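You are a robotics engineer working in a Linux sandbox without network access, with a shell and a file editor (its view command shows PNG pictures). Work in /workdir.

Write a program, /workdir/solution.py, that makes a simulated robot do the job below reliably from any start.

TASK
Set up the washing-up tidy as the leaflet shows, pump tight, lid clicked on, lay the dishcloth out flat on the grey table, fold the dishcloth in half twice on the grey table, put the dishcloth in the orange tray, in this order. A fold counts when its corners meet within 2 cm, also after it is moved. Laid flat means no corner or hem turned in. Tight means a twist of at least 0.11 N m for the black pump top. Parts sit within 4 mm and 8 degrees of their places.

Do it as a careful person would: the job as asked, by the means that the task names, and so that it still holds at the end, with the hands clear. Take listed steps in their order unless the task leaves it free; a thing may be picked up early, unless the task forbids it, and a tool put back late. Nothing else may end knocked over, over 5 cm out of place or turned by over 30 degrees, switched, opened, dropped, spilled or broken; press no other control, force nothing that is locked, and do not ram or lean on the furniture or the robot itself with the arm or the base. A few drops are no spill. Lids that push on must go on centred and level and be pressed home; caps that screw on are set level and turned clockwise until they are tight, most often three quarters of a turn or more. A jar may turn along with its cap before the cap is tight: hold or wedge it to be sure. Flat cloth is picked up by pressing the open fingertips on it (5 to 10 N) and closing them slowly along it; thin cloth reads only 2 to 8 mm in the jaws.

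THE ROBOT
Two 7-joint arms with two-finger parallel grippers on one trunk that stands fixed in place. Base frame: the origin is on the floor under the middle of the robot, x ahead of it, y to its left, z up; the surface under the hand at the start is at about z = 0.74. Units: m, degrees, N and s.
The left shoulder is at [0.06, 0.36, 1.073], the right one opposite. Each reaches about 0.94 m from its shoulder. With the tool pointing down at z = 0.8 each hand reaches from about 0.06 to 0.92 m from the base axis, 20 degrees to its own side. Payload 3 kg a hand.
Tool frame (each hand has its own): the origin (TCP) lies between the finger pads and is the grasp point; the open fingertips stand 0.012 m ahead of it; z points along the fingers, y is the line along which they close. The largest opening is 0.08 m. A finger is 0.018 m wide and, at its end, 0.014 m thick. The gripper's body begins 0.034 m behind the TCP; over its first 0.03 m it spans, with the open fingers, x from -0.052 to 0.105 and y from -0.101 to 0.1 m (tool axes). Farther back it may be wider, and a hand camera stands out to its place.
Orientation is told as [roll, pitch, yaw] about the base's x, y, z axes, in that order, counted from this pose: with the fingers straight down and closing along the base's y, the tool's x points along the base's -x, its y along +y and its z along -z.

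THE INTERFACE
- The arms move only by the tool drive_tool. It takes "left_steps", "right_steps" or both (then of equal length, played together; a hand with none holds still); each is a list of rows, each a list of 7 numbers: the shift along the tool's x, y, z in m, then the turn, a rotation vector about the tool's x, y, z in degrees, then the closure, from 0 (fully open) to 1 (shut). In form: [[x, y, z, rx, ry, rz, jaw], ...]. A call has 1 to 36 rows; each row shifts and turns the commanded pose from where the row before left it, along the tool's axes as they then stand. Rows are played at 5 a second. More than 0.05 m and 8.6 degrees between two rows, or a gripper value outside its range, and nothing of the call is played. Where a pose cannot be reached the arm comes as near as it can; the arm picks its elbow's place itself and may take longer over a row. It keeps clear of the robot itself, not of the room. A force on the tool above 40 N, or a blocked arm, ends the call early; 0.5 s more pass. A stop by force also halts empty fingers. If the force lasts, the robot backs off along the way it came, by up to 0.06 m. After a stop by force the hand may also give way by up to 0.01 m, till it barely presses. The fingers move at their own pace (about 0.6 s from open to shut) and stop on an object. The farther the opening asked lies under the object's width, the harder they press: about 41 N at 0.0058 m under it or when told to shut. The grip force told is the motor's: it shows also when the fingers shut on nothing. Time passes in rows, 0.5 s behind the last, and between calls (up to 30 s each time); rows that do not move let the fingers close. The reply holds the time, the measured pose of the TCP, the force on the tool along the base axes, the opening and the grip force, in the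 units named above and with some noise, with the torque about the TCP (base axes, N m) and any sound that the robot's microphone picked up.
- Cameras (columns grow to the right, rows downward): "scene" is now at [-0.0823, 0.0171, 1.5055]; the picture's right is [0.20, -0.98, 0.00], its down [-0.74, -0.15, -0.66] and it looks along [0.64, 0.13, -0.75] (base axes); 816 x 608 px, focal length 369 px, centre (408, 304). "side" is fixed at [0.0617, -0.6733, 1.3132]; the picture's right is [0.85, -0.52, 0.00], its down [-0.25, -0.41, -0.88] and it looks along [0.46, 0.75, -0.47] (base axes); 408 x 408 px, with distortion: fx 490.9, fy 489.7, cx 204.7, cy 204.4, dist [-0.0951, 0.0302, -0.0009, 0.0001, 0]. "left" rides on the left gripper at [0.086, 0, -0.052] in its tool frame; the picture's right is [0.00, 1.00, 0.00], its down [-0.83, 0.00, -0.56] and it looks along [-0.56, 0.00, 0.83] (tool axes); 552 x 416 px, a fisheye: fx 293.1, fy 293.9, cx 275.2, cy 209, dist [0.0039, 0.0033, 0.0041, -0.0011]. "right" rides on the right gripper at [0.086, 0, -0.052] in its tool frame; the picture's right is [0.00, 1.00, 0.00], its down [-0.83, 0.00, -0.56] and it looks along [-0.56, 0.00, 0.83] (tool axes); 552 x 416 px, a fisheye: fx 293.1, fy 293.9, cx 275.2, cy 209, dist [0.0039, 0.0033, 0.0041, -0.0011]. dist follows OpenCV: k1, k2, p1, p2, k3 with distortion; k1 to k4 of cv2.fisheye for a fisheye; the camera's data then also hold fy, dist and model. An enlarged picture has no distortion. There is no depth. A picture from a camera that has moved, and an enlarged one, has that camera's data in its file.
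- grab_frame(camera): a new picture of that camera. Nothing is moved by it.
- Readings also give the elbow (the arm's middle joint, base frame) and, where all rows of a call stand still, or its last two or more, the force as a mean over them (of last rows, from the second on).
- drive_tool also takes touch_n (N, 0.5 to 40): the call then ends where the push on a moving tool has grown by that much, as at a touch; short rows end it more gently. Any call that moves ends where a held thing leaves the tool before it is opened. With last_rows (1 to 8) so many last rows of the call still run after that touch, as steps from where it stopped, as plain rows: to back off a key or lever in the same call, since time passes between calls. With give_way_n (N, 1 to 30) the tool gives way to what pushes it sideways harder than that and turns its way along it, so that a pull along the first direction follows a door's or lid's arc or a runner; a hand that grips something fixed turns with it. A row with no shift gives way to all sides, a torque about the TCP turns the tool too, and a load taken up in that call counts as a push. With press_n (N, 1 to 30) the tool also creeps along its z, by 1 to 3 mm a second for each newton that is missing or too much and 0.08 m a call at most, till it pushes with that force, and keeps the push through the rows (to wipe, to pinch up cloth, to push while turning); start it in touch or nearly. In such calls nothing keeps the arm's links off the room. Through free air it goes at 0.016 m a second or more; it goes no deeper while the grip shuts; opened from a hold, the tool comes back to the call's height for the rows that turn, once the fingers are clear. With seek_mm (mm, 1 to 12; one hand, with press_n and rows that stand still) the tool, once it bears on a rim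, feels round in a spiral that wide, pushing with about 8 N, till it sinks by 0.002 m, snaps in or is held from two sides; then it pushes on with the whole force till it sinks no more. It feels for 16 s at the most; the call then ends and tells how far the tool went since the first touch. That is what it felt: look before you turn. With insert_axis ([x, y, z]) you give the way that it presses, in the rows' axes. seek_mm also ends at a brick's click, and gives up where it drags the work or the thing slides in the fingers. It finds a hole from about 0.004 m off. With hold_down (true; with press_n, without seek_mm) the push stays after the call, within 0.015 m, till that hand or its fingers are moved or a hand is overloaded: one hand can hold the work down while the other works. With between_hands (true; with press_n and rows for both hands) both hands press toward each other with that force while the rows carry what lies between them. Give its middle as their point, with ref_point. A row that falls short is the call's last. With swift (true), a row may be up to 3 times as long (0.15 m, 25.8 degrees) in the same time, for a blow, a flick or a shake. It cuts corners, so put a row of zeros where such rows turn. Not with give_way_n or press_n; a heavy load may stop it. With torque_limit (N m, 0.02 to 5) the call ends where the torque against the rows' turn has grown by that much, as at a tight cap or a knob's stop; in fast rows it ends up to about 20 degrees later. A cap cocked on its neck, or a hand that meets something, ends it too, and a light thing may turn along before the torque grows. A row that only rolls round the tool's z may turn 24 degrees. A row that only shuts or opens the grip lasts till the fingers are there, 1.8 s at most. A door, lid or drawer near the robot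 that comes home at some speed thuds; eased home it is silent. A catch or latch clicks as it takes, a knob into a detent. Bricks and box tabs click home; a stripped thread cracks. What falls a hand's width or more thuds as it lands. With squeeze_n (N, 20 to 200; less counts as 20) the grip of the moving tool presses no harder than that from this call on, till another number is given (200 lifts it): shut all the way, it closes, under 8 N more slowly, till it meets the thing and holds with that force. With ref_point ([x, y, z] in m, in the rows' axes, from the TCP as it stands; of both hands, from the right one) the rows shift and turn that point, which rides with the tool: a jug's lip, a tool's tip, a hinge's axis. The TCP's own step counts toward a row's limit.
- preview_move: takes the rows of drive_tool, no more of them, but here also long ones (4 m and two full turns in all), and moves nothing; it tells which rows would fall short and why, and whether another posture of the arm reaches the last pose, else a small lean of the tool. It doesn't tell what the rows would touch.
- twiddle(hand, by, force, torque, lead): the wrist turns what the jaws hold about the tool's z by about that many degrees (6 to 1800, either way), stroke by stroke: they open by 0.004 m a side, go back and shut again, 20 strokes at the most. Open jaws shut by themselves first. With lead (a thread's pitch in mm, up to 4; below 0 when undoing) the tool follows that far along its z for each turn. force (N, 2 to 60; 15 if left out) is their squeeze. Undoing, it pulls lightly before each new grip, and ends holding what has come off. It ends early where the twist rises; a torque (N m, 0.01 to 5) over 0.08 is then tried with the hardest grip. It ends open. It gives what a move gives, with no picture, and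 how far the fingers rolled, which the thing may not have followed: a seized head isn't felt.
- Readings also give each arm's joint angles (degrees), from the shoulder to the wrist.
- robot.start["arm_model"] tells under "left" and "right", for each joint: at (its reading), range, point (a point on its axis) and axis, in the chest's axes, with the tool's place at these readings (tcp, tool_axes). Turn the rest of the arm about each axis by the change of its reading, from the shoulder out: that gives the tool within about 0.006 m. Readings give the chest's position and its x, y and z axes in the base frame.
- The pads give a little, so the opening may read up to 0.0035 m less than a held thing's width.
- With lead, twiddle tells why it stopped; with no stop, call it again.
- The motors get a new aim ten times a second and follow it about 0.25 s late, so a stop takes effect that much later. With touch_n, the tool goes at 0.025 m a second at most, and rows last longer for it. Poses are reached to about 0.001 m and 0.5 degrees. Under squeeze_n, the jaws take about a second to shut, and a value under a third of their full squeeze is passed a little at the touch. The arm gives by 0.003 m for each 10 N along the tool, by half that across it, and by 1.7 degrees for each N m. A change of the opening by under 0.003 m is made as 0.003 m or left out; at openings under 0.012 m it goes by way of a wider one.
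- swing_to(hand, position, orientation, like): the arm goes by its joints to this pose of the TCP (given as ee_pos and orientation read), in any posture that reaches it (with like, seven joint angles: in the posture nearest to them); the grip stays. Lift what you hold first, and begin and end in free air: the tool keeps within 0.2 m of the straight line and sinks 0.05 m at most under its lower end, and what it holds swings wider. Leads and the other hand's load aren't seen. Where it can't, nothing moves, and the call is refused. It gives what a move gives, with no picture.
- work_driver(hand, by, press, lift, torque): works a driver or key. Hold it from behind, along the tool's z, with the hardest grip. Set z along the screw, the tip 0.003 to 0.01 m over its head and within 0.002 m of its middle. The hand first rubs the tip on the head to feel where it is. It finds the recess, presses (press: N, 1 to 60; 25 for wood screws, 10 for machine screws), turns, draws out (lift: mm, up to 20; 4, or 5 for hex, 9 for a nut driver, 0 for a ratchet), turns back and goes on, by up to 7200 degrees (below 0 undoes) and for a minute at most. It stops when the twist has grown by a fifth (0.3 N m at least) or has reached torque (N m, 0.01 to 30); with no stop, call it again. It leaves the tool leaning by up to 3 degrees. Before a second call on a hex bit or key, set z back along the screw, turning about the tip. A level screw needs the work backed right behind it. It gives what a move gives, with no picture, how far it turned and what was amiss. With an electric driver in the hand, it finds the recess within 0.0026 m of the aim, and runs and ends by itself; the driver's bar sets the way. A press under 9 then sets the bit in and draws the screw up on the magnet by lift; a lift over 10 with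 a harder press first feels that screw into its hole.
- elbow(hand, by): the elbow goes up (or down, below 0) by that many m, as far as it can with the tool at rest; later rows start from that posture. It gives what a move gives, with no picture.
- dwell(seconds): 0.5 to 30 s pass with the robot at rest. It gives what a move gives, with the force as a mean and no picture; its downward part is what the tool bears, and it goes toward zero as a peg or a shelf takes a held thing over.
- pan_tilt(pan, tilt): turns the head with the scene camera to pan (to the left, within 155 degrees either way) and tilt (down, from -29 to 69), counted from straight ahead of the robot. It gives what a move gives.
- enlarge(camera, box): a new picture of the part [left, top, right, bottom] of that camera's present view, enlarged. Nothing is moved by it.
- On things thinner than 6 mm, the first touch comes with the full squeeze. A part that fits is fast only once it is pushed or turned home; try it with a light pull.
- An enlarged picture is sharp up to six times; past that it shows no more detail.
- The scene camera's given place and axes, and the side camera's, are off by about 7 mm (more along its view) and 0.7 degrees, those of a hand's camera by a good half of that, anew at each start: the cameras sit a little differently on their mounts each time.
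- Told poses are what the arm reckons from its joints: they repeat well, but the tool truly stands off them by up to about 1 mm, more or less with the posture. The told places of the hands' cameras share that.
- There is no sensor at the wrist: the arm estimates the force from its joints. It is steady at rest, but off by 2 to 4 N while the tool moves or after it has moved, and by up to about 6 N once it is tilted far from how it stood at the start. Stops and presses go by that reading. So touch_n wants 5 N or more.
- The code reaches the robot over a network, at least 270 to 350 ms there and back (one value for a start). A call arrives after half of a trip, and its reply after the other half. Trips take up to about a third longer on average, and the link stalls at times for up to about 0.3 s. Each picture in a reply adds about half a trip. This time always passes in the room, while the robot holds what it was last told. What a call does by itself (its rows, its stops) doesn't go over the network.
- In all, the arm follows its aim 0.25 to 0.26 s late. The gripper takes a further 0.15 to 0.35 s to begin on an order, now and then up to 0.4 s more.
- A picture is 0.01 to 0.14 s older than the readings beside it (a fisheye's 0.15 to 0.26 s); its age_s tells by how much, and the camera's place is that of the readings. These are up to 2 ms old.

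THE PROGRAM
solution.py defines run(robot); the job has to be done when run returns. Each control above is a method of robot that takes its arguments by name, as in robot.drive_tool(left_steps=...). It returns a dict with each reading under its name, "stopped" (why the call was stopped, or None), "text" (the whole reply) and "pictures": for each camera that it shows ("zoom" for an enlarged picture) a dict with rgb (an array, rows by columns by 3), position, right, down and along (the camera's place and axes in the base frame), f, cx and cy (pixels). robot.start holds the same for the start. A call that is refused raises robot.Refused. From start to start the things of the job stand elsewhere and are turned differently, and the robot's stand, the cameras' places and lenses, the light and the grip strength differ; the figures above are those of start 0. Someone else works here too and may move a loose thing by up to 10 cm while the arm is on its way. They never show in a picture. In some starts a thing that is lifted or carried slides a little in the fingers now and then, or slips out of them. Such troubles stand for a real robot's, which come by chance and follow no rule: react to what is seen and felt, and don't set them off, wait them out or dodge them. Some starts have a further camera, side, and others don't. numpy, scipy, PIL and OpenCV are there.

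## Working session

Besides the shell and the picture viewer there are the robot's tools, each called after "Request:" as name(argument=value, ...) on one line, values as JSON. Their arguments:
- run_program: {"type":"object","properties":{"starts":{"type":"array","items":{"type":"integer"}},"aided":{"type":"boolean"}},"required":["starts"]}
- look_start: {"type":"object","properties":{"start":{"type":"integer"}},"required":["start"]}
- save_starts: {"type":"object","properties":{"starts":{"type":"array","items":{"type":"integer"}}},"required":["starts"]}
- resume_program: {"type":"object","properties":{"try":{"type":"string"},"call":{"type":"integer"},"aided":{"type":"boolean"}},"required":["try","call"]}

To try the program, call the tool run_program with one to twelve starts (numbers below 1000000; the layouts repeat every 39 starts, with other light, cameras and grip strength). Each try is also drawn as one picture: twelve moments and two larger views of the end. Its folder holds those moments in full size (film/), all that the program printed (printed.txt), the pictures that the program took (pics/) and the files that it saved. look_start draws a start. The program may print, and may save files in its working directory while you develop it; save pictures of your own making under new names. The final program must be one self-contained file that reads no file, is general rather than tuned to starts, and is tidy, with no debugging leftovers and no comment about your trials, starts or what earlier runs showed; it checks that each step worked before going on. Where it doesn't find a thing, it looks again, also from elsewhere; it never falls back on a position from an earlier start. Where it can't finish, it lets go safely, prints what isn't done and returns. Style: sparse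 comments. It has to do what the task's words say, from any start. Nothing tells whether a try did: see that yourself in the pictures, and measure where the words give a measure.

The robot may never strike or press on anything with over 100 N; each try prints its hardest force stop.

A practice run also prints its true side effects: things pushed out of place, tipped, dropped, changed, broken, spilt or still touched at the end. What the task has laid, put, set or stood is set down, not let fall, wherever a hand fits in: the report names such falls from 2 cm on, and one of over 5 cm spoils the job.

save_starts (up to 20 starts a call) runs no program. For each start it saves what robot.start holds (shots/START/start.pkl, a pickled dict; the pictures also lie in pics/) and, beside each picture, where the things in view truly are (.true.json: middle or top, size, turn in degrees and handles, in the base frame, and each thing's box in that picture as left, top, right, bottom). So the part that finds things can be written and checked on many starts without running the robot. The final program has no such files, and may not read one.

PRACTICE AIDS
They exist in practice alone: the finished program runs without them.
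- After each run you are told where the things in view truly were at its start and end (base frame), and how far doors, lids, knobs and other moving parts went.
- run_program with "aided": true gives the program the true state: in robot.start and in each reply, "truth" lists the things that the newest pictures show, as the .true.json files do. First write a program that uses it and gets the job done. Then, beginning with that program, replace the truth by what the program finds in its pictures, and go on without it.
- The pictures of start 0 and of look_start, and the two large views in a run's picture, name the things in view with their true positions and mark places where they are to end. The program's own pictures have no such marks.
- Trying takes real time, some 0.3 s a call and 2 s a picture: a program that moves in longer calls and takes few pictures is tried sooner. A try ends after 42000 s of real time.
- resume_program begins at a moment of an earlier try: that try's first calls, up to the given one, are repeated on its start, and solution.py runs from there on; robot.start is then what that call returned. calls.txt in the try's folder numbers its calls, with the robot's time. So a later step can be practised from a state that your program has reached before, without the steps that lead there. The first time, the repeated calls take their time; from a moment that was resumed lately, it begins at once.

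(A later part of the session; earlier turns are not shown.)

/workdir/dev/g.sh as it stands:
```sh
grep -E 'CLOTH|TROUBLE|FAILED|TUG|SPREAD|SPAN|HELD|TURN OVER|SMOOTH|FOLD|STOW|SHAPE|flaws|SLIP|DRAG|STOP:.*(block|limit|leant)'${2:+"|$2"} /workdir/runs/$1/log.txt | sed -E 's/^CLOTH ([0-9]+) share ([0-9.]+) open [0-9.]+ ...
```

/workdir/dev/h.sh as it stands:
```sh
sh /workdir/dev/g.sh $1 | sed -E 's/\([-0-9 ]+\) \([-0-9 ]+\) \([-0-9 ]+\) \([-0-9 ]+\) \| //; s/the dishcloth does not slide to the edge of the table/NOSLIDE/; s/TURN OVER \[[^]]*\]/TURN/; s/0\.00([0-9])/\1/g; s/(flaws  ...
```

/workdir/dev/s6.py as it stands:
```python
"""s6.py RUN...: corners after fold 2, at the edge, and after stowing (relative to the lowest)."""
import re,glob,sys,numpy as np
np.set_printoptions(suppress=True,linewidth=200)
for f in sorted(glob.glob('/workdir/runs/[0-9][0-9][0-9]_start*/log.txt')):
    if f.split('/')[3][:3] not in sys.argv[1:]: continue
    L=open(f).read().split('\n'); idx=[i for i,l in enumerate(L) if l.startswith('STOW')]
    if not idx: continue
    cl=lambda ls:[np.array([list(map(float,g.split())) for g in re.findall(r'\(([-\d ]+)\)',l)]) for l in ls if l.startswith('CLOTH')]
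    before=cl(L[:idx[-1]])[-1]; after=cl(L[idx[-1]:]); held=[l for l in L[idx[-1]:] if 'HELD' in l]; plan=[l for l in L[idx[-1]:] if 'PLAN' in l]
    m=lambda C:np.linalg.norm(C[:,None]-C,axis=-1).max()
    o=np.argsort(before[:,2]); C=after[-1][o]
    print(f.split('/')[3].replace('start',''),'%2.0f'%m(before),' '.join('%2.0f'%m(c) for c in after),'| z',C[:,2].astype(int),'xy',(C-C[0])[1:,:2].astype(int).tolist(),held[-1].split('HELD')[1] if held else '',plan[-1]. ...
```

```bash
cd /workdir; cat src/g_laundry.py
```

```text
# ---------------------------------------------------------------- the dishcloth

# How to pinch a corner: how far inside it, at what angle to its bisector, and from what opening.
Nip = namedtuple('Nip', 'depth angle opening')
NIPS = [Nip(0.031, 90, 0.046), Nip(0.02, 0, 0.036), Nip(0.026, 90, 0.056)]
FLIPS = (-90, 90)
HEM_GRIP, CORNER_GRIP = 0.018, 0.026
NARROWEST = 0.056  # half the least distance between the two grips
SCOOPED = 9  # steps in a scoop


def pressing(pos, closing, gap):
    return [Mark(pos + 0.034 * UP, closing, 0, gap, 0.025), Mark(pos + 0.0135 * UP, closing, 0, gap, 0.005)]


def pinching(pos, closing, gap):
    way = pressing(pos, closing, gap)
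    return way + [way[1]._replace(gap=0.014, pace=0.0023), way[1]._replace(gap=0, pace=0.03), Mark(pos + 0.03 * UP, closing, 0, 0, 0.01)]


def stroking(corner, inward, closing):
    """Skims outward over a corner, which turns back what stands up there, and pats it down."""
    way = [(0.1, 0.05, 0.04), (0.095, 0.02, 0.015), (0.06, 0.0175, 0.015), (0.012, 0.0175, 0.01), (0.012, 0.013, 0.002), (0.012, 0.05, 0.02)]
    return [Mark(corner + inset * inward + height * UP, closing, 0, 0, pace) for inset, height, pace in way]


def dropping(pos, closing, side):
    low = at_height(pos, TABLE + 0.024)
    return [Mark(low, closing, 0, gap, 0.01) for gap in (0, 0.014, 0.046)] + [Mark(low + (0.02, 0.02 * side, 0.09), closing, 0, 0.046, 0.02)]


def scooping(tip, front, depth, tilt):
    """The lower finger goes under cloth that overhangs the table, turns it up and waits there for the other finger."""
    sine, cosine, overhang = np.sin(np.radians(tilt)), np.cos(np.radians(tilt)), front - tip[0]
    outside, under, top = -overhang - 0.008, min(depth * sine + 0.002 - 0.87 * overhang, -0.003), depth + 0.004 - overhang
    sunk = min(0.027, 0.078 * sine - 0.014)
    fingertip = [(outside, 0.025, 0.078, 0.025), (outside, -0.4 * sunk, 0.078, 0.012), (outside + 0.6 * sunk * sine, -sunk, 0.078, 0.006),
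                 (under, -sunk, 0.078, 0.012), (under, -0.01, 0.078, 0.005), (0.6 * under + 0.4 * top, 0.002, 0.078, 0.005),
                 (top, 0.014, 0.06, 0.005), (top, 0.014, 0.014, 0.005), (top, 0.014, 0, 0.03)]
    return [Mark(vec(front + x, tip[1], TABLE + z) + gap / 2 * vec(cosine, 0, sine) - 0.012 * vec(sine, 0, -cosine), 0, tilt, gap, pace)
            for x, z, gap, pace in fingertip]


def landing(goal, tilt, side):
    """Lays a scooped hem down on `goal` and sweeps the rear finger over it."""
    end = goal + (0.012 * np.sin(np.radians(tilt)) - 0.028, 0, 0.028)
    return [Mark(end, 0, -tilt, gap, 0.015) for gap in (0, 0.014, 0.022)] + [
        Mark(end + (0.04, 0, 0.004), 0, -0.8 * tilt, 0.022, 0.012), Mark(end + (0.04, 0.02 * side, 0.08), 0, -0.3 * tilt, 0.022, 0.02)]


def paging(tip, goal, tilt, end_tilt):
    """Carries a scooped hem over to the far one like a page."""
    arc = [(0.14, 0.25, tilt), (0.325, 0.375, 0.6 * tilt), (0.5, 0.41, 0), (0.675, 0.36, -0.6 * end_tilt), (0.81, 0.24, -end_tilt)]
    return [Mark(tip + share * (goal - tip) + height * norm(goal - tip) * UP, 0, angle, 0, 0.02) for share, height, angle in arc]


def stowing(start, goal, turn, tilt, end_tilt):
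    """Lifts the packet by its corner and trails it down so that this corner ends on `goal`."""
    lifted, over = start + (0.13, 0, 0.22), goal + 0.21 * heading(turn) + 0.25 * UP
    way = [Mark(start + (0.04, 0, 0.08), 0, tilt, 0, 0.025)] + [Mark(lifted + s * (over - lifted), s * turn, 15, 0, 0.025) for s in (0, 0.5, 1)]
    trail = [(0.2, 0.2, 0), (0.13, 0.14, 0), (0.07, 0.085, 0), (0.024, 0.04, 0), (0.024, 0.04, 0.014), (0.024, 0.042, 0.026),
             (-0.02, 0.055, 0.026), (-0.02, 0.12, 0.026)]
    return way + [Mark(goal + reach * heading(turn) + height * UP, turn, end_tilt, gap, 0.015) for reach, height, gap in trail]


class Laundry:
    """Lays the dishcloth flat, folds it and puts it in the tray, which is slid out of the way meanwhile."""

    def __init__(self, body, room, eyes):
        self.body, self.room, self.eyes, self.crew = body, room, eyes, Crew(body, room)
        self.front, self.near = room.front, min(room.front + 0.027, 0.46)
        self.lane = np.clip(room.wall - 0.609, -0.025, 0.02 if self.front > 0.27 else 0.005)
        self.middle = vec(self.front + 0.2, self.lane, TABLE)
        self.centre = room.cloth[:, :3].mean(0)
        # A table close to the robot leaves less room for a tilted hand.
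        self.tilt, self.overhang, self.behind = (35, 0.019, 0.05) if self.front > 0.27 else (20, 0.013, 0.035)
        self.home, self.rounds, self.fumbles = None, iter(range(80)), 0

    def work(self):
        self.home = self.eyes.find_tray()
        for attempt in range(3):
            try:
                self.make_room()
                quad = self.lay_flat()
                for step in (self.fold, self.fold, self.stow):
                    quad = np.roll(self.check_shape(self.insist(step, quad)), 1, 0)
                tray = self.room.things['tray']
                if (np.abs((quad - tray.pos) @ tray.axes) > np.array(BOXES['tray']) / 2).any():
                    raise Trouble('the dishcloth is not in the tray')
                return
            except Trouble as trouble:
                log('TROUBLE', trouble)  #DEV
                self.withdraw()
                if attempt == 2:
                    self.move_tray(self.home)
                    raise trouble

    def insist(self, step, quad):
        """Repeats a step that fails, for as long as the cloth keeps its shape."""
        self.quad = quad
        for _ in range(3):
            try:
                return step(self.quad)
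            except Trouble as trouble:
                log('TROUBLE', trouble)  #DEV
                self.withdraw()
                seen = self.look()
                if self.pull_in(seen):
                    seen = self.look()
                self.quad = matched(seen.quad(), self.quad)
                if np.abs(sides_of(self.quad) - sides_of(quad)).max() > 0.01:
                    raise trouble
        raise Trouble('the dishcloth cannot be gripped')

    def withdraw(self):
        """Lowers what is still held over the table, lets go and lifts the hands."""
        holding = [hand for hand in self.crew.hands if hand.jaw == 1 and hand.gap > 0.001 and hand.pos[2] > TABLE + 0.06]
        if holding:
            self.body.play({hand: hand.path(vec(self.front + 0.27, hand.pos[1], TABLE + 0.05), step=1, count=20) for hand in holding})
        for hand in self.crew.hands:
            if hand.pos[2] < TABLE + 0.06 or hand in holding:
                hand.set_gap(max(hand.gap, 0.03))
                hand.move(at_height(hand.pos, max(hand.pos[2], TABLE + 0.1)))

    def look(self):
        seen = self.eyes.find_cloth(at_height(self.centre, TABLE))
        self.centre = at_height(seen.centre, TABLE)
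        return seen

    def make_room(self):
        """Gets the cloth off the tray and the tray to the back of the table."""
        parked = upright((min(self.front + 0.55, 0.94), self.room.wall - 0.789, TABLE), 90)
        for _ in range(3):
            seen, tray = self.look(), self.room.things['tray']
            inside = solids_of('tray', tray)[0](seen.grid[seen.mask > 0] + 0.008 * UP) < -0.004
            if inside.mean() < 0.003:
                break
            if inside.mean() > 0.25:
                self.drag_out(self.centre + 0.004 * UP)
            else:
                self.slide(self.centre, self.centre + 0.08 * LEFT)
        self.move_tray(parked)

    def move_tray(self, goal):
        """Slides the tray by its near rim, sideways at the front of the table and lengthwise along the counter."""
        crew, hand = self.crew, self.body.right
        for _ in range(5):
            tray = self.eyes.find_tray()
            ahead = [max((sign * pose.axes[:, 1] for sign in (1, -1)), key=lambda a: a[0]) for pose in (tray, goal)]
            (start, end), yaws = (pose.pos - 0.1185 * a + 0.02 * UP for pose, a in zip((tray, goal), ahead)), bearing(np.array(ahead))
            if norm(tray.pos - goal.pos) < 0.012 and abs(yaws[1] - yaws[0]) < 6:
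                return
            back = int(end[0] > start[0])
            bend = vec(min(start[0], end[0]), (start, end)[back][1], end[2]), yaws[back]
            way = lambda pos, yaw: [
                Mark(start + 0.03 * UP, yaws[0], 0, 0.03, 0.025), Mark(start, yaws[0], 0, 0.03, 0.01), Mark(start, yaws[0], 0, 0, 0.03),
                Mark(*bend, 0, 0, 0.02), Mark(pos, yaw, 0, 0, 0.025), Mark(pos, yaw, 0, 0.03, 0.03), Mark(pos + 0.1 * UP, yaw, 0, 0.03, 0.03)]
            courses = [Course(cost + abs(lean) / 10, steps_of(hand, way(*stop), flip, lean), stop)
                       for cost, stop in ((0, (end, yaws[1])), (8, bend)) for flip in FLIPS for lean in (0, -8, 8, -16, 16)]
            plan = crew.alone(lambda _: courses, 'tray', hands=[hand])
            crew.arrive(plan)
            if crew.perform(plan, 1, 2, touch_n=8) or crew.perform(plan, 2, 3) or hand.gap < 0.001:
                crew.back_out(plan)
            else:
                crew.perform(plan, 3)
                pos, yaw = plan[hand].tag
                self.room.things['tray'] = upright(at_height(pos, TABLE) + 0.1185 * heading(yaw), yaw + 90)
        raise Trouble('the tray does not go where it should')

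    def slide(self, start, end, turn=0.0, gap=0.07):
        """Drags the cloth under the fingertips."""
        def courses(hand):
            way = lambda closing: pressing(start, closing, gap) + [
                Mark(start + share * (end - start) + height * UP, closing + share * turn, 0, gap, 0.012)
                for share, height in ((0.33, 0.0135), (0.67, 0.0135), (1, 0.0135), (1, 0.07))]
            return [Course(0, steps_of(hand, way(closing), 90), closing) for closing in range(-180, 180, 30)]

        log('SLIDE', start[:2].round(3), end[:2].round(3), round(turn)); mark(start, end)  #DEV
        plan = self.crew.alone(courses)
        self.crew.arrive(plan)
        self.crew.bear(plan, 4, None)
        self.centre = self.centre + (end - start) * (gap > 0)

    def pull_in(self, seen):
        """Slides the cloth onto the table if it hangs over the edge; gives whether it did."""
        overhangs = seen.edge[:, 0].min() < self.front + 0.003
        if overhangs:
            start = vec(max(self.centre[0], self.front + 0.04), self.centre[1:])
            self.slide(start, start + 0.05 * AHEAD)
        return overhangs

    def drag_out(self, pos):
        """Picks the cloth up with one hand and trails it over the free part of the table."""
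        stops = [pos + 0.3 * UP, self.middle + (-0.1, 0, 0.33), self.middle + (0.13, 0, 0.04)]

        def courses(hand):
            way = lambda closing: pinching(pos, closing, 0.056) + [Mark(p, closing, 0, 0, 0.03) for p in stops] + dropping(stops[-1], closing, 0)
            return [Course(0, steps_of(hand, way(closing), 90), closing) for closing in range(-180, 180, 30)]

        log('DRAG OUT'); mark(pos, text='drag out')  #DEV
        plan = self.crew.alone(courses, 'tray')
        self.crew.arrive(plan)
        self.crew.bear(plan, 8, 4)
        self.crew.check_grip(plan, 0.0012, 0.03)
        self.crew.perform(plan, 4)
        self.centre = self.middle

    def lay_flat(self):
        """Spreads the cloth by two corners, then turns it over and smooths it till it is quite flat."""
        tugs, misses, shares, smoothed, swivelled, passes = 0, 0, [], False, False, 0.9
        for _ in self.rounds:
            seen = self.look()
            try:
                if self.pull_in(seen):
                    continue
                if seen.share > 0.95 and not smoothed:
                    smoothed = True
                    self.smooth(seen.quad(), (2, 1), (3, 0))
                    continue
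                flat = shares and seen.share > 0.9 and seen.flaw() < passes
                if flat and sides_of(seen.quad())[0] < CLOTH.mean():
                    return seen.quad()
                gaining = len(shares) < (4 if seen.share > 0.9 else 2) or seen.share > max(shares) + 0.03
                if flat or not gaining and not swivelled and seen.share > 0.75:
                    shares, smoothed, swivelled = [0] if flat else [], False, True
                    self.swivel(seen.quad())
                elif gaining and misses < 3 and seen.share > 0.55 and np.diff(seen.near_side()) > 0.19:
                    smoothed = False
                    self.turn_over(seen)
                    misses, shares, passes = 0, shares + [seen.share], max(passes + 0.1 * (seen.share > 0.9), 1)
                elif seen.share < 0.45 and tugs < 2 and self.tug(seen):
                    tugs += 1
                else:
                    self.spread(seen, misses)
                    tugs, misses, shares, smoothed, swivelled = 0, 0, [], False, False
            except Trouble as trouble:
                log('TROUBLE', trouble)  #DEV
                tugs, misses = 0, misses + 1
                self.withdraw()
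        raise Trouble('the dishcloth does not lie flat')

    def swivel(self, quad):
        """Gives the cloth a quarter turn, with the hands on two opposite corners if they can."""
        centre, end = quad.mean(0), self.middle + 0.02 * AHEAD
        log('SWIVEL'); mark(text='swivel')  #DEV
        for quarter, corners in ((90, quad[[3, 1]]), (-90, quad[[0, 2]])):
            turn = quarter + 90 - bearing(quad[0] - quad[1])

            def courses(hand):
                arm = 0.65 * (corners[int(hand.side < 0)] - centre)
                way = lambda closing: pressing(centre + arm, closing, 0.03) + [
                    Mark(centre + min(2 * s, 1) * (end - centre) + spin(s * turn * UP) @ arm + height * UP, closing + s * turn, 0, 0.03, 0.012)
                    for s, height in [(n / 8, 0.0135) for n in range(1, 9)] + [(1, 0.07)]]
                return [Course(0, steps_of(hand, way(closing), 90), closing) for closing in range(-180, 180, 30)]

            try:
                plan = self.crew.together(courses)
            except Trouble:
                continue
            self.crew.arrive(plan)
            self.centre = end
            return self.crew.bear(plan, 4, None)
        self.slide(centre, end, 90)

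    def smooth(self, quad, *groups):
        inward = unit(unit(np.roll(quad, 1, 0) - quad) + unit(np.roll(quad, -1, 0) - quad))
        log('SMOOTH'); mark(text='smooth')  #DEV
        for group in groups:
            way = lambda closing: sum((stroking(quad[i], inward[i], closing) for i in group), [])
            plan = self.crew.alone(lambda hand: [Course(0, steps_of(hand, way(closing), 90), closing) for closing in range(-180, 180, 30)])
            self.crew.arrive(plan)
            self.crew.perform(plan, 1)

    def tug(self, seen):
        """Draws out the less clear end of the likeliest hem; gives whether there was need."""
        for first, second in seen.hems()[:1]:
            tip, chord = max(first, second, key=lambda tip: tip.misfit), first.pos - second.pos
            start = at_height(tip.pos, TABLE) + 0.016 * heading(tip.inward)
            end = start + 0.06 * unit(unit(start - self.centre) + 0.5 * unit(np.cross(chord, UP)))
            if (tip.misfit > 0.2 or norm(chord) < 0.17) and min(start[0], end[0]) > self.front + 0.03:
                log('TUG %.2f %.2f' % (first.misfit, second.misfit)); mark(first.pos, second.pos, text='tug')  #DEV
                try:
                    self.slide(start, end, gap=0)
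                except Trouble:
                    return False
                return True
        return False

    def laying(self, y, drop):
        """Places for a held hem, from which what hangs below it is drawn over the table's edge onto its top."""
        back, end = self.front - self.behind, self.near + drop
        ramp = np.linspace((back, y, TABLE + drop - 0.045), (end - 0.04, y, TABLE + 0.051), 5)
        return [vec(back, y, TABLE + drop + 0.05), *ramp, vec(end, y, TABLE + 0.036)]

    def spread(self, seen, misses):
        """Hangs the cloth from the likeliest hem and lays it down."""
        hems = [hem for hem in seen.hems() if min(tip.pos[0] for tip in hem) > self.front + 0.008][:3]
        first = misses // len(NIPS) % max(len(hems), 1)
        for tips in hems[first:] + hems[:first]:
            for away in (True, False):
                ends = tips if away else tips[::-1]
                if abs(wrap(90 - bearing(ends[0].pos - ends[1].pos))) < 115:
                    try:
                        plan, steps = self.plan_spread(dict(zip(self.crew.hands, ends)), NIPS[misses % len(NIPS)], away)
                    except Trouble:
                        continue
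                    log('SPREAD', 'away' if away else 'toward', ['%.2f' % t.misfit for t in ends], 'nip', misses % 3); mark(*(t.pos for t in ends), text='spread')  #DEV
                    return self.hang_and_lay(plan, steps, 0.0065 + 0.0007 * misses)
            if self.present(*tips):
                return
        tip = min(seen.tips(), key=lambda tip: tip.misfit, default=None)
        self.drag_out(at_height(tip.pos, TABLE) + 0.03 * heading(tip.inward) if tip and misses % 2 == 0 else self.centre)

    def present(self, left, right):
        """Slides the cloth so that these tips lie side by side at its back; gives whether there was need."""
        turn, end = wrap(90 - bearing(left.pos - right.pos)), self.middle + 0.02 * AHEAD
        end[1] -= (spin(turn * UP) @ ((left.pos + right.pos) / 2 - self.centre))[1]
        needed = abs(turn) > 20 or norm(end - self.centre) > 0.05
        if needed:
            self.slide(self.centre, end, np.clip(turn, -90, 90))
        return needed

    def plan_spread(self, tips, nip, away):
        """Gives a plan, and a function for its steps once the span between the hands is known."""
        places = {hand: at_height(tip.pos, TABLE) + nip.depth * heading(tip.inward) for hand, tip in tips.items()}
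        bar = places[self.body.left] - places[self.body.right]
        swing, low = wrap(90 - bearing(bar)), places[self.body.right] + bar / 2 + 0.07 * UP
        top = vec(np.clip(low[0] - 0.1 * away, max(self.front + 0.1, 0.42), 0.62), self.lane, TABLE + 0.37)

        def steps(hand, style, span, drop=0.305):
            (flip, skew, lean, end_lean), inward = style, tips[hand].inward
            start, arm = inward + nip.angle + skew, hand.side * unit(bar) * max(0.46 * norm(bar), 0.1)
            turn = swing + wrap((180 + 45 * hand.side if away else -45 * hand.side) - inward - swing) - skew
            way = pinching(places[hand], start, nip.opening)
            way += [Mark(low + s * (top - low) + spin(s * swing * UP) @ arm, start + s * turn, 0, 0, 0.045 if s else 0.01) for s in np.linspace(0, 1, 7)]
            way += [Mark(top + hand.side * span / 2 * LEFT, start + turn, 0, 0, 0.0035)]
            way += [Mark(pos, start + turn, 0, 0, 0.03) for pos in self.laying(self.lane + hand.side * span / 2, drop)]
            way += dropping(way[-1].pos, start + turn, hand.side)
            return steps_of(hand, way, flip, np.interp(range(len(way)), [5, 11], [lean, end_lean]))

        leans = [(0, 0), (0, -15), (0, 15), (-15, 0), (15, 0), (-15, -15), (15, 15), (-25, -15), (25, 15)]
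        styles = [(flip, skew, *lean) for flip in FLIPS for skew in (0, -20, 20) for lean in leans]
        courses = lambda hand: [Course(abs(s[1]) / 15 + abs(s[2]) / 15 + abs(s[3]) / 30, steps(hand, s, 0.196) + steps(hand, s, 0.28, 0.25)[12:], s)
                                for s in styles]
        return self.crew.together(courses), steps

    def hang_and_lay(self, plan, steps, thickest):
        crew, (left, right) = self.crew, self.crew.hands
        crew.arrive(plan)
        crew.bear(plan, 8, 4)
        crew.check_grip(plan, 0.0012, thickest)
        crew.perform(plan, 4, 5)
        if crew.perform(plan, 5, 6, **({'touch_n': 7} if norm(left.pos - right.pos) < 0.2 else {})):
            crew.back_out(plan)
            raise Trouble('the two grips are too close along the cloth')
        crew.perform(plan, 6, 12)
        if min(left.gap, right.gap) > 0.0008 and norm(left.pos - right.pos) < 0.32:
            crew.play({hand: steps(hand, course.tag, 0.33)[12:13] for hand, course in plan.items()}, touch_n=5)
        span = max(norm(left.pos - right.pos) - 0.004, 0.196)
        log('   SPAN %.3f' % span, left.gap, right.gap)  #DEV
        crew.play({hand: steps(hand, course.tag, span, CLOTH[int(span < 0.26)] - 0.025)[13:] for hand, course in plan.items()})
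        self.centre = self.middle

    def offer(self, quad, count, y, overhang):
        """Slides the cloth till its first one or two corners hang over the table's edge; gives its corners."""
        goal = vec(self.front - overhang, y, TABLE)
        for _ in range(4):
            turn = -bearing(quad[2] - quad[0] if count == 1 else np.cross(quad[0] - quad[1], UP))
            centre, point = quad.mean(0), quad[:count].mean(0)
            told_offer(quad, count, goal)  #DEV
            if np.abs(quad[:count, 0] - goal[0]).max() < 0.006 and abs(point[1] - y) < 0.015 and abs(turn) < 8:
                return quad
            end = goal + spin(turn * UP) @ (centre - point)
            self.slide(centre, end + 0.003 * unit(end - centre), turn)
            meant = end + (quad - centre) @ spin(turn * UP).T
            self.quad = quad = matched(self.look().quad(), meant)
            # What droops shows less overhang than it has.
            droops = quad[:count, 0] < self.front - 0.003
            quad[:count, 0] = np.where(droops, np.minimum(quad, meant)[:count, 0], quad[:count, 0])
        raise Trouble('the dishcloth does not slide to the edge of the table')

    def scoop(self, plan, least):
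        crew = self.crew
        crew.arrive(plan)
        if crew.perform(plan, 1, 2, touch_n=10) or crew.perform(plan, 2, 4, touch_n=10):
            crew.back_out(plan)
            raise Trouble('a finger has met something at the edge of the table')
        crew.perform(plan, 4, SCOOPED)
        self.fumbles += 1
        crew.check_grip(plan, least, 0.012)
        self.fumbles = 0

    def carry_hem(self, hem, courses_at):
        """Scoops a hem of this length as far inside its corners as both hands can, since a corner slips off the finger, and goes on."""
        for half in np.arange(max(hem / 2 - 0.04 - 0.015 * min(self.fumbles, 2), NARROWEST), max(hem / 2 - 0.02, 0.07), 0.007):
            courses = lambda hand: courses_at(hand, hand.side * half)
            with suppress(Trouble):
                plan = self.crew.together(courses)
                break
        else:
            raise Trouble('the hands cannot reach the hem together')
        log('   inset %.0f' % (500 * hem - 1000 * half))  #DEV
        self.scoop(plan, 0.0012)
        if all(abs(hand.q[2] - course.station.q[2]) < 20 for hand, course in plan.items()):
            return self.crew.perform(plan, SCOOPED)
        log('   REPLAN')  #DEV
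        # An arm has put its elbow elsewhere than planned.
        rest = lambda hand: [c._replace(steps=c.steps[SCOOPED:]) for c in courses(hand) if c.tag[0] == plan[hand].tag[0]]
        self.crew.perform(self.crew.together(rest, from_here=True), 0)

    def hem_courses(self, hand, tip, goal, arc, care=0.0):
        """Courses that scoop the hem at `tip`, follow arc(end tilt) and land it on `goal`."""
        ways = {tilt: scooping(tip, self.front, HEM_GRIP, self.tilt) + arc(tilt) + landing(goal, tilt, hand.side) for tilt in (25, 12, 0)}
        leans = [(lean, lean - hand.side * more) for lean in (0, -9, 9, -17, 17, -25, 25) for more in (0, 11)]
        return [Course(np.abs(lean).sum() / 30 + care * abs(lean[0]) + (25 - tilt) / 10, steps_of(hand, way, flip, np.interp(range(len(way)), [10, 12], lean)), (flip, lean, tilt))
                for tilt, way in ways.items() for flip in FLIPS for lean in leans]

    def turn_over(self, seen):
        """Hangs the cloth from its near hem and lays it down again."""
        quad = seen.quad()
        ends, length = seen.near_side(), CLOTH[int(sides_of(quad)[0] < 0.295)]
        log('TURN OVER', ends.round(3), length); mark(text='turn over')  #DEV
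        quad = self.offer(quad, 2, self.lane, self.overhang)

        def courses(hand, offset):
            tip = quad[0] + (ends.mean() - offset) * unit(quad[1] - quad[0])
            arc = lambda tilt: [Mark(tip + (0.035, 0, 0.14), 0, self.tilt / 2, 0, 0.025)] + [
                Mark(pos, 0, -share * tilt, 0, 0.03) for pos, share in zip(self.laying(tip[1], length - 0.023), (0, 0, 0.2, 0.5, 0.8, 1))]
            return self.hem_courses(hand, tip, vec(self.near + length, tip[1], TABLE), arc)

        self.carry_hem(ends[1] - ends[0], courses)
        self.centre = self.middle

    def fold(self, quad):
        """Folds the side from the first to the second corner onto the one opposite; gives where the corners should then be."""
        log('FOLD'); mark(text='fold')  #DEV
        first = sides_of(quad)[0] > 0.22
        allowance, layers, loose = (vec(0.0055, 0.001, 0), 2, (2, 3)) if first else (vec(0.001, 0.003, 0), 4, (3,))
        if self.fumbles and first:
            self.smooth(quad, (0, 1))
        quad = self.offer(quad, 2, self.lane, self.overhang)
        near, far = quad[:2], quad[:1:-1]

        def courses(hand, offset):
            tip = near.mean(0) + offset * unit(near[0] - near[1])
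            goal = far.mean(0) + (offset + 0.002 * hand.side) * unit(far[0] - far[1]) + allowance
            return self.hem_courses(hand, tip, goal, lambda tilt: paging(tip, goal, self.tilt, tilt), 0.1)

        self.carry_hem(sides_of(quad)[0], courses)
        folded = np.vstack([(near + far) / 2, quad[2:]])
        with suppress(Trouble):
            self.smooth(folded + 0.0011 * layers * UP, loose)
        return folded

    def check_shape(self, model):
        """The cloth's corners, if it has the model's shape."""
        self.centre = model.mean(0)
        seen = self.look()
        quad = matched(seen.quad(), model)
        errors = sides_of(quad) - sides_of(model)
        log('   SHAPE sides', np.round(sides_of(quad) * 1000), 'errors', np.round(errors * 1000), 'moved', np.round((quad - model)[:, :2] * 1000).tolist(), 'fill %.2f' % (seen.share * CLOTH.prod() / np.prod(sides_of(quad)) ** 0.5))  #DEV
        if np.abs(errors).max() > 0.018:
            raise Trouble('the corners of the dishcloth do not meet')
        return quad

    def stow(self, quad):
        """Takes the packet by its first corner, where all four of the cloth's lie, and lays it in the tray."""
        log('STOW'); mark(text='stow')  #DEV
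        shape = (quad - quad[0]) @ spin(-bearing(quad[2] - quad[0]) * UP).T
        others = solids_of('tray', self.home) + self.room.solids('cloth', 'tray')[1:]
        ys = self.lane + np.arange(-0.04, 0.2, 0.01)
        rooms = np.array([clearance(others, balls(np.linspace(shape, np.roll(shape, 1, 0), 8).reshape(-1, 3) + (self.front - 0.027, y, TABLE + 0.01))) for y in ys])
        quad = self.offer(quad, 1, ys[np.minimum(rooms, 0.04).argmax()], 0.008 + self.overhang)
        self.move_tray(self.home)
        return self.lay_in(quad)

    def lay_in(self, quad):
        tray, sides = self.room.things['tray'], quad[[1, 3]] - quad[0]
        turns = [wrap(bearing(sign * tray.axes[:, 1]) - bearing(max(sides, key=norm))) for sign in (1, -1)]
        models = {turn: tray.pos + (quad - quad.mean(0)) @ spin(turn * UP).T for turn in turns}
        starts = {tilt: scooping(quad[0], self.front, CORNER_GRIP, tilt) for tilt in (self.tilt, self.tilt - 5)}
        ways = [(abs(turn) / 90 + (self.tilt - tilt) / 3 + (35 - end_tilt) / 10, start + stowing(start[-1].pos, models[turn][0], turn, tilt, end_tilt), turn)
                for turn in turns for tilt, start in starts.items() for end_tilt in (35, 20, 5)]
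        plan = self.crew.alone(lambda hand: [Course(cost + abs(lean) / 15, steps_of(hand, way, flip, np.interp(range(len(way)), [9, 12], [0, lean])), turn)
                                             for cost, way, turn in ways for flip in FLIPS for lean in (0, -12, 12, -24, 24)], 'tray')
        self.scoop(plan, 0.0035)
        self.crew.perform(plan, SCOOPED)
        return models[next(iter(plan.values())).tag]
```

```bash
cd /workdir; sh dev/h.sh 052_start277 | cut -c1-190 | head -70; cd dev; python3 s6.py 052; python3 s2.py 052
```

```text
(+4) C4 0.33 h55 116 29 230 152 TUG 0.09 0.31 
C5 0.34 h58 120 34 236 154 TUG 0.08 0.29 
C6 0.34 h58 121 38 237 155 SPREAD away [0.09, 0.26] nip 0 HELD [24, 0.0] !! the grip has missed 
C7 0.35 h57 124 42 246 166 TUG 0.17 0.21 
C8 0.41 h50 123 93 265 178 SPREAD away [0.14, 0.10] nip 1 HELD [22, 0.0] !! the grip has missed 
C9 0.44 h45 123 107 255 176 TUG 0.28 0.18 SPREAD away [0.28, 0.18] nip 2 HELD [22, 26] SPAN 0.197 22 26 
C10 0.90 h29 276 326 247 301 TURN 0.33 
C11 0.97 h15 274 328 264 325 HELD [2, 2] 
C12 1.02 h7 273 333 275 332 SMOOTH 
C13 1.02 h6 273 334 276 332 flaws [-0.31 0.8 0.82 0.51 0.5 0.48 0.5 ] FOLD 
C14 1.00 h6 273 333 274 332 HELD [2, 2] SMOOTH 
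C15 0.51 h9 276 8 273 2 SHAPE [278 168 274 166.] errors [ 4 1 5 -1.] FOLD 
C16 0.51 h10 275 9 272 3 HELD [26, 26] SMOOTH 
C17 0.26 h15 8 4 4 5 SHAPE [172 139 169 137.] errors [ 5 1 1 -1.] STOW 
C18 0.26 h16 12 8 3 4 HELD [42] !! cannot find the dishcloth !! cannot find the dishcloth !! cannot find the dishcloth FAILED cannot find the dishcloth 
052_273  5  8  7 | z [ 5  8 10 10] xy [[-1, 0], [-1, 2], [-4, -3]]  [0.0043]  right 1.5 -44.479
052_275  9 11 12 | z [ 5  8 10 11] xy [[0, -3], [-1, 1], [-9, -5]]  [0.0043]  right 3.0 -51.886
052_277  8 12 | z [-5  3  4  7] xy [[-1, -2], [-1, 1], [0, -2]]  [0.0042]  right 1.5 -46.042
052_279 12 13 13 | z [ 5 12 15 15] xy [[-2, 1], [-5, 0], [-5, -6]]  [0.0042]  right 1.3 -29.393
052_280 10 12 14 | z [ 5  7 13 13] xy [[-1, 0], [1, -6], [2, -11]]  [0.0044]  right 1.2 -18.232
052_281 14 14 19 | z [ 5 13 16 18] xy [[-9, 2], [-15, -4], [-6, 8]]  [0.0044]  right 1.5 -39.850
052_283 13 13 16 | z [ 5  7  8 13] xy [[3, -2], [-9, -8], [3, 1]]  [0.004]  right 1.4 -37.406
052_285 17 21 20 | z [ 6  8 13 20] xy [[-1, -1], [-3, -7], [-3, -14]]  [0.0043]  right 1.5 -41.500
052_286 14 23 17 | z [ 5  7  7 15] xy [[1, 1], [-9, -5], [-12, -7]]  [0.0044]  right 1.7 -59.563
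052_288 10 13 13 | z [ 5  7  9 16] xy [[1, 0], [-3, -4], [-4, -6]]  [0.0043]  right 1.4 -37.531
052_290  8  8 10 | z [ 5  9 11 12] xy [[-1, -1], [-2, -1], [-3, -6]]  [0.0043]  right 1.4 -41.392
052_292  8 10 10 | z [ 5  8 10 11] xy [[-1, -2], [-4, -2], [-3, -8]]  [0.0042]  right 1.1 -15.568
052_start273 F1 L[ 2 -2 2] R[ 1 -1 12] t25,25 | F2 [2 0 3] t25,25 max 5
052_start275 F1 L[-4 2 2] R[1 3 6] t25,25 | F2 [0 4 4] t25,25 max 9
052_start277 F1 L[ 1 -1 2] R[1 2 8] t25,25 | F2 [ 0 -1 4] t25,25 max 8
052_start279 F1 L[ 3 -1 1] R[2 0 8] t25,25 | F2 [3 5 6] t25,25 max 12
052_start280 F1 L[2 2 2] R[ 2 -1 4] t25,25 | F2 [-5 0 6] t25,25 max 10
052_start281 F1 L[-7 6 3] R[0 9 1] t25,25 | F2 [ 0 -2 4] t25,25 max 14
052_start283 F1 L[-11 3 0] R[-2 4 2] t25,25 | F2 [2 2 4] t25,25 max 13
052_start285 F1 L[ 2 -1 7] R[1 4 1] t12,12 | F2 [-6 2 10] t25,25 max 17
052_start286 F1 L[-1 1 2] R[0 0 2] t25,25 | F2 [-5 6 6] t25,25 max 14
052_start288 F1 L[ 0 -7 5] R[0 0 2] t25,25 | F2 [-1 2 6] t25,25 max 10
052_start290 F1 L[1 2 2] R[2 0 5] t25,25 | F2 [0 1 4] t25,25 max 8
052_start292 F1 L[0 3 4] R[4 2 3] t25,25 | F2 [0 4 4] t25,25 max 8
```

```bash
cd /workdir; n=$(grep -n "HELD \[0.0042" runs/052_start277/log.txt | tail -1 | cut -d: -f1); sed -n "$((n-10)),$((n+16))p" runs/052_start277/log.txt | cut -c1-260; echo; n=$(grep -n "passed its limit" runs/052_start286/log.txt | head -1 | cut -d: -f1); sed -n "$((n-12)),$((n+5))p" runs/052_start286/log.txt | cut -c1-230; echo; grep -l "   SLIP" runs/*/log.txt | wc -l; grep -c "   SLIP" runs/04[0-9]*/log.txt runs/052*/log.txt | grep -v ":0"
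```

```text
   SEEN tray fit 1.28 at [ 0.5743 -0.0516  0.74  ] yaw 83 err [0.3 0.4] true yaw -97 tilt 0 foot 0.740
   PLAN right 1.5 -46.042793486570474
  #459 t991.5 drive[1]  R[0.3996,-0.4798,1.1001] o[-0.1,0.1,-0.1] F[-1.0,-0.5,-0.5] T[0.02,-0.14,-0.05] g0.0779  
  #460 t994.8 swing  L[0.4006,0.3598,1.0996] o[-0.1,-0.1,-0.1] F[0.1,-0.5,-0.2] T[0.19,-0.1,0.06] g0.0000  
  #461 t997.8 swing  R[0.3906,-0.1035,1.0135] o[-27.5,1.7,38.6] F[0.9,-1.2,-0.3] T[-0.09,0.09,-0.25] g0.0779  
  #462 t1000.1 swing  R[0.3806,0.2135,0.8673] o[-34.9,-0.1,89.8] F[1.0,-1.8,0.1] T[0.05,0.06,-0.16] g0.0779  
  #463 t1002.5 drive[4]  R[0.3808,0.214,0.7969] o[-34.9,-0.2,89.8] F[0.7,-1.2,0.5] T[-0.07,0.09,-0.13] g0.0779  
  #464 t1004.7 drive[3] {'touch_n': 10} R[0.3806,0.2138,0.7613] o[-34.9,-0.2,89.8] F[0.4,-0.9,1.4] T[-0.1,0.06,-0.09] g0.0779  
  #465 t1007.1 drive[6] {'touch_n': 10} R[0.4088,0.2138,0.7454] o[-34.9,-0.2,89.8] F[0.6,-1.6,-0.2] T[-0.08,-0.1,-0.15] g0.0779  
  #466 t1010.9 drive[15]  R[0.3866,0.2138,0.7636] o[-35.2,0.0,89.9] F[2.5,-1.4,2.3] T[0.07,0.18,-0.2] g0.0042  
   HELD [0.0042]
  #467 t-1.0 grab_ {'camera': 'scene'}   
   SCOOPED [[-9, 4, 12], [-8, 0, 14], [-8, 2, 10], [-7, 4, 7]] span 0
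  #468 t1014.0 drive[36]  R[0.4799,0.2142,0.9268] o[-22.7,0.0,89.7] F[-0.4,-1.3,0.0] T[-0.15,-0.08,-0.24] g0.0042  
  #469 t1020.0 drive[24]  R[0.3064,0.2139,0.9264] o[-22.5,0.1,90.2] F[-0.5,0.4,-0.7] T[-0.22,-0.25,-0.29] g0.0262  
  #470 t1022.5 swing  R[0.3532,-0.1032,1.0435] o[-20.7,2.1,41.5] F[1.5,-1.5,0.0] T[0.08,0.19,-0.32] g0.0262  
  #471 t1024.7 swing  R[0.3996,-0.4801,1.1005] o[0.1,0.1,0.1] F[0.3,0.2,-0.3] T[-0.07,0.2,-0.08] g0.0262  
  #472 t1028.7 swing  L[0.617,-0.0086,1.1296] o[0.1,21.9,44.9] F[-1.6,0.5,0.0] T[0.07,-0.01,-0.09] g0.0000  
  #473 t-1.0 enlar {'camera': 'left', 'box': [110, 0, 440, 295]}   {'1.20 times; it has an f, cx and cy of its own': ''}
  #474 t1031.6 swing  L[0.7199,0.1503,1.1296] o[-0.1,21.9,59.8] F[-1.3,0.3,1.7] T[0.33,-0.06,-0.13] g0.0000  
  #475 t-1.0 enlar {'camera': 'left', 'box': [110, 0, 440, 295]}   {'1.20 times; it has an f, cx and cy of its own': ''}
  #476 t1035.1 swing  L[0.4988,0.1148,1.1301] o[0.1,22.1,15.2] F[-1.3,0.5,-1.1] T[0.12,-0.04,-0.17] g0.0000  
  #477 t-1.0 enlar {'camera': 'left', 'box': [110, 0, 440, 295]}   {'1.20 times; it has an f, cx and cy of its own': ''}
  #478 t1038.3 swing  L[0.7064,-0.0425,1.1292] o[0.0,22.2,74.9] F[-1.4,0.6,-0.7] T[-0.01,-0.17,0.06] g0.0000  
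  #479 t-1.0 enlar {'camera': 'left', 'box': [110, 0, 440, 295]}   {'1.20 times; it has an f, cx and cy of its own': ''}
  #480 t1041.0 swing  L[0.4921,-0.0705,1.1299] o[-0.3,22.2,29.8] F[-0.5,2.3,-1.1] T[0.08,-0.09,0.08] g0.0000  
  #481 t-1.0 enlar {'camera': 'left', 'box': [110, 0, 440, 295]}   {'1.20 times; it has an f, cx and cy of its own': ''}

  #108 t249.6 drive[12]  L[0.7115,0.4618,0.8522] o[-0.1,0.1,120.0] F[0.3,1.7,1.4] T[-0.03,-0.13,-0.08] g0.0800  
  #109 t251.7 drive[1]  L[0.7114,0.462,0.8519] o[0.0,0.0,120.1] F[0.2,1.3,1.5] T[-0.1,-0.1,-0.12] g0.0329  
  #110 t252.9 drive[2]  L[0.7128,0.4624,0.8515] o[-0.2,0.2,120.1] F[-4.3,0.4,17.9] T[0.02,-0.1,-0.15] g0.0329  
  #111 t254.2 drive[2]  L[0.7128,0.4622,0.8508] o[-0.2,0.2,120.1] F[-6.0,0.5,21.5] T[-0.01,-0.06,-0.23] g0.0329  
  #112 t257.2 drive[11]  L[0.7135,0.4629,0.8504] o[-0.2,-0.6,30.5] F[-4.3,2.6,17.7] T[-0.06,-0.04,0.08] g0.0329  
   stroke late 0 turn 90 force 18 twist 0.08 z 0.8504
  #113 t259.3 drive[2]  L[0.7112,0.4616,0.8513] o[0.0,-0.2,29.9] F[-1.0,1.4,-1.3] T[-0.11,-0.22,-0.05] g0.0798  
  #114 t262.5 drive[12]  L[0.712,0.4615,0.8523] o[0.1,0.2,120.3] F[-0.5,0.4,0.7] T[0.02,-0.12,-0.21] g0.0798  
  #115 t264.0 drive[1]  L[0.712,0.4615,0.8522] o[0.0,0.2,120.2] F[-0.4,0.5,0.4] T[0.03,-0.13,-0.23] g0.0329  
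  #116 t265.2 drive[2]  L[0.7125,0.4618,0.8516] o[-0.2,0.4,120.1] F[-3.6,-1.2,18.0] T[-0.07,0.02,-0.01] g0.0329  
  #117 t266.5 drive[2]  L[0.7133,0.4616,0.8505] o[-0.2,0.4,120.2] F[-5.4,0.5,20.1] T[-0.21,0.09,-0.07] g0.0329  
  #118 t267.8 drive[2]  L[0.7134,0.4617,0.8504] o[-0.1,0.4,120.1] F[-5.6,-0.6,21.9] T[-0.21,0.11,-0.06] g0.0329  
  #119 t269.3 drive[11]  L[0.7137,0.4621,0.8503] o[-0.4,0.2,105.1] F[-1.0,0.6,3.9] T[-0.09,-0.07,-0.22] g0.0329 STOP:row 4 (left hand): the force on the tool passed its limit at 40 N (the readings are from after the stop) {'stops 
TROUBLE the pump jams
  #120 t270.3 drive[1]  L[0.7137,0.4621,0.8503] o[-0.3,0.2,105.0] F[-0.2,1.2,0.7] T[-0.1,-0.11,-0.21] g0.0329  {'stops so far': '1, the hardest at 40 N'}
  #121 t272.2 drive[1]  L[0.7136,0.462,0.8505] o[-0.3,0.2,105.0] F[-0.4,1.1,0.6] T[-0.07,-0.15,-0.17] g0.0800  {'stops so far': '1, the hardest at 40 N'}
  #122 t274.0 drive[5]  L[0.714,0.4616,0.9399] o[-0.4,0.2,105.0] F[-0.5,1.0,-0.9] T[-0.01,-0.2,-0.08] g0.0800  {'stops so far': '1, the hardest at 40 N'}
  #123 t276.5 swing  L[0.6226,0.3783,1.159] o[0.1,22.1,29.9] F[0.5,0.6,-1.0] T[0.03,-0.07,-0.19] g0.0800  {'stops so far': '1, the hardest at 40 N'}

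8
```

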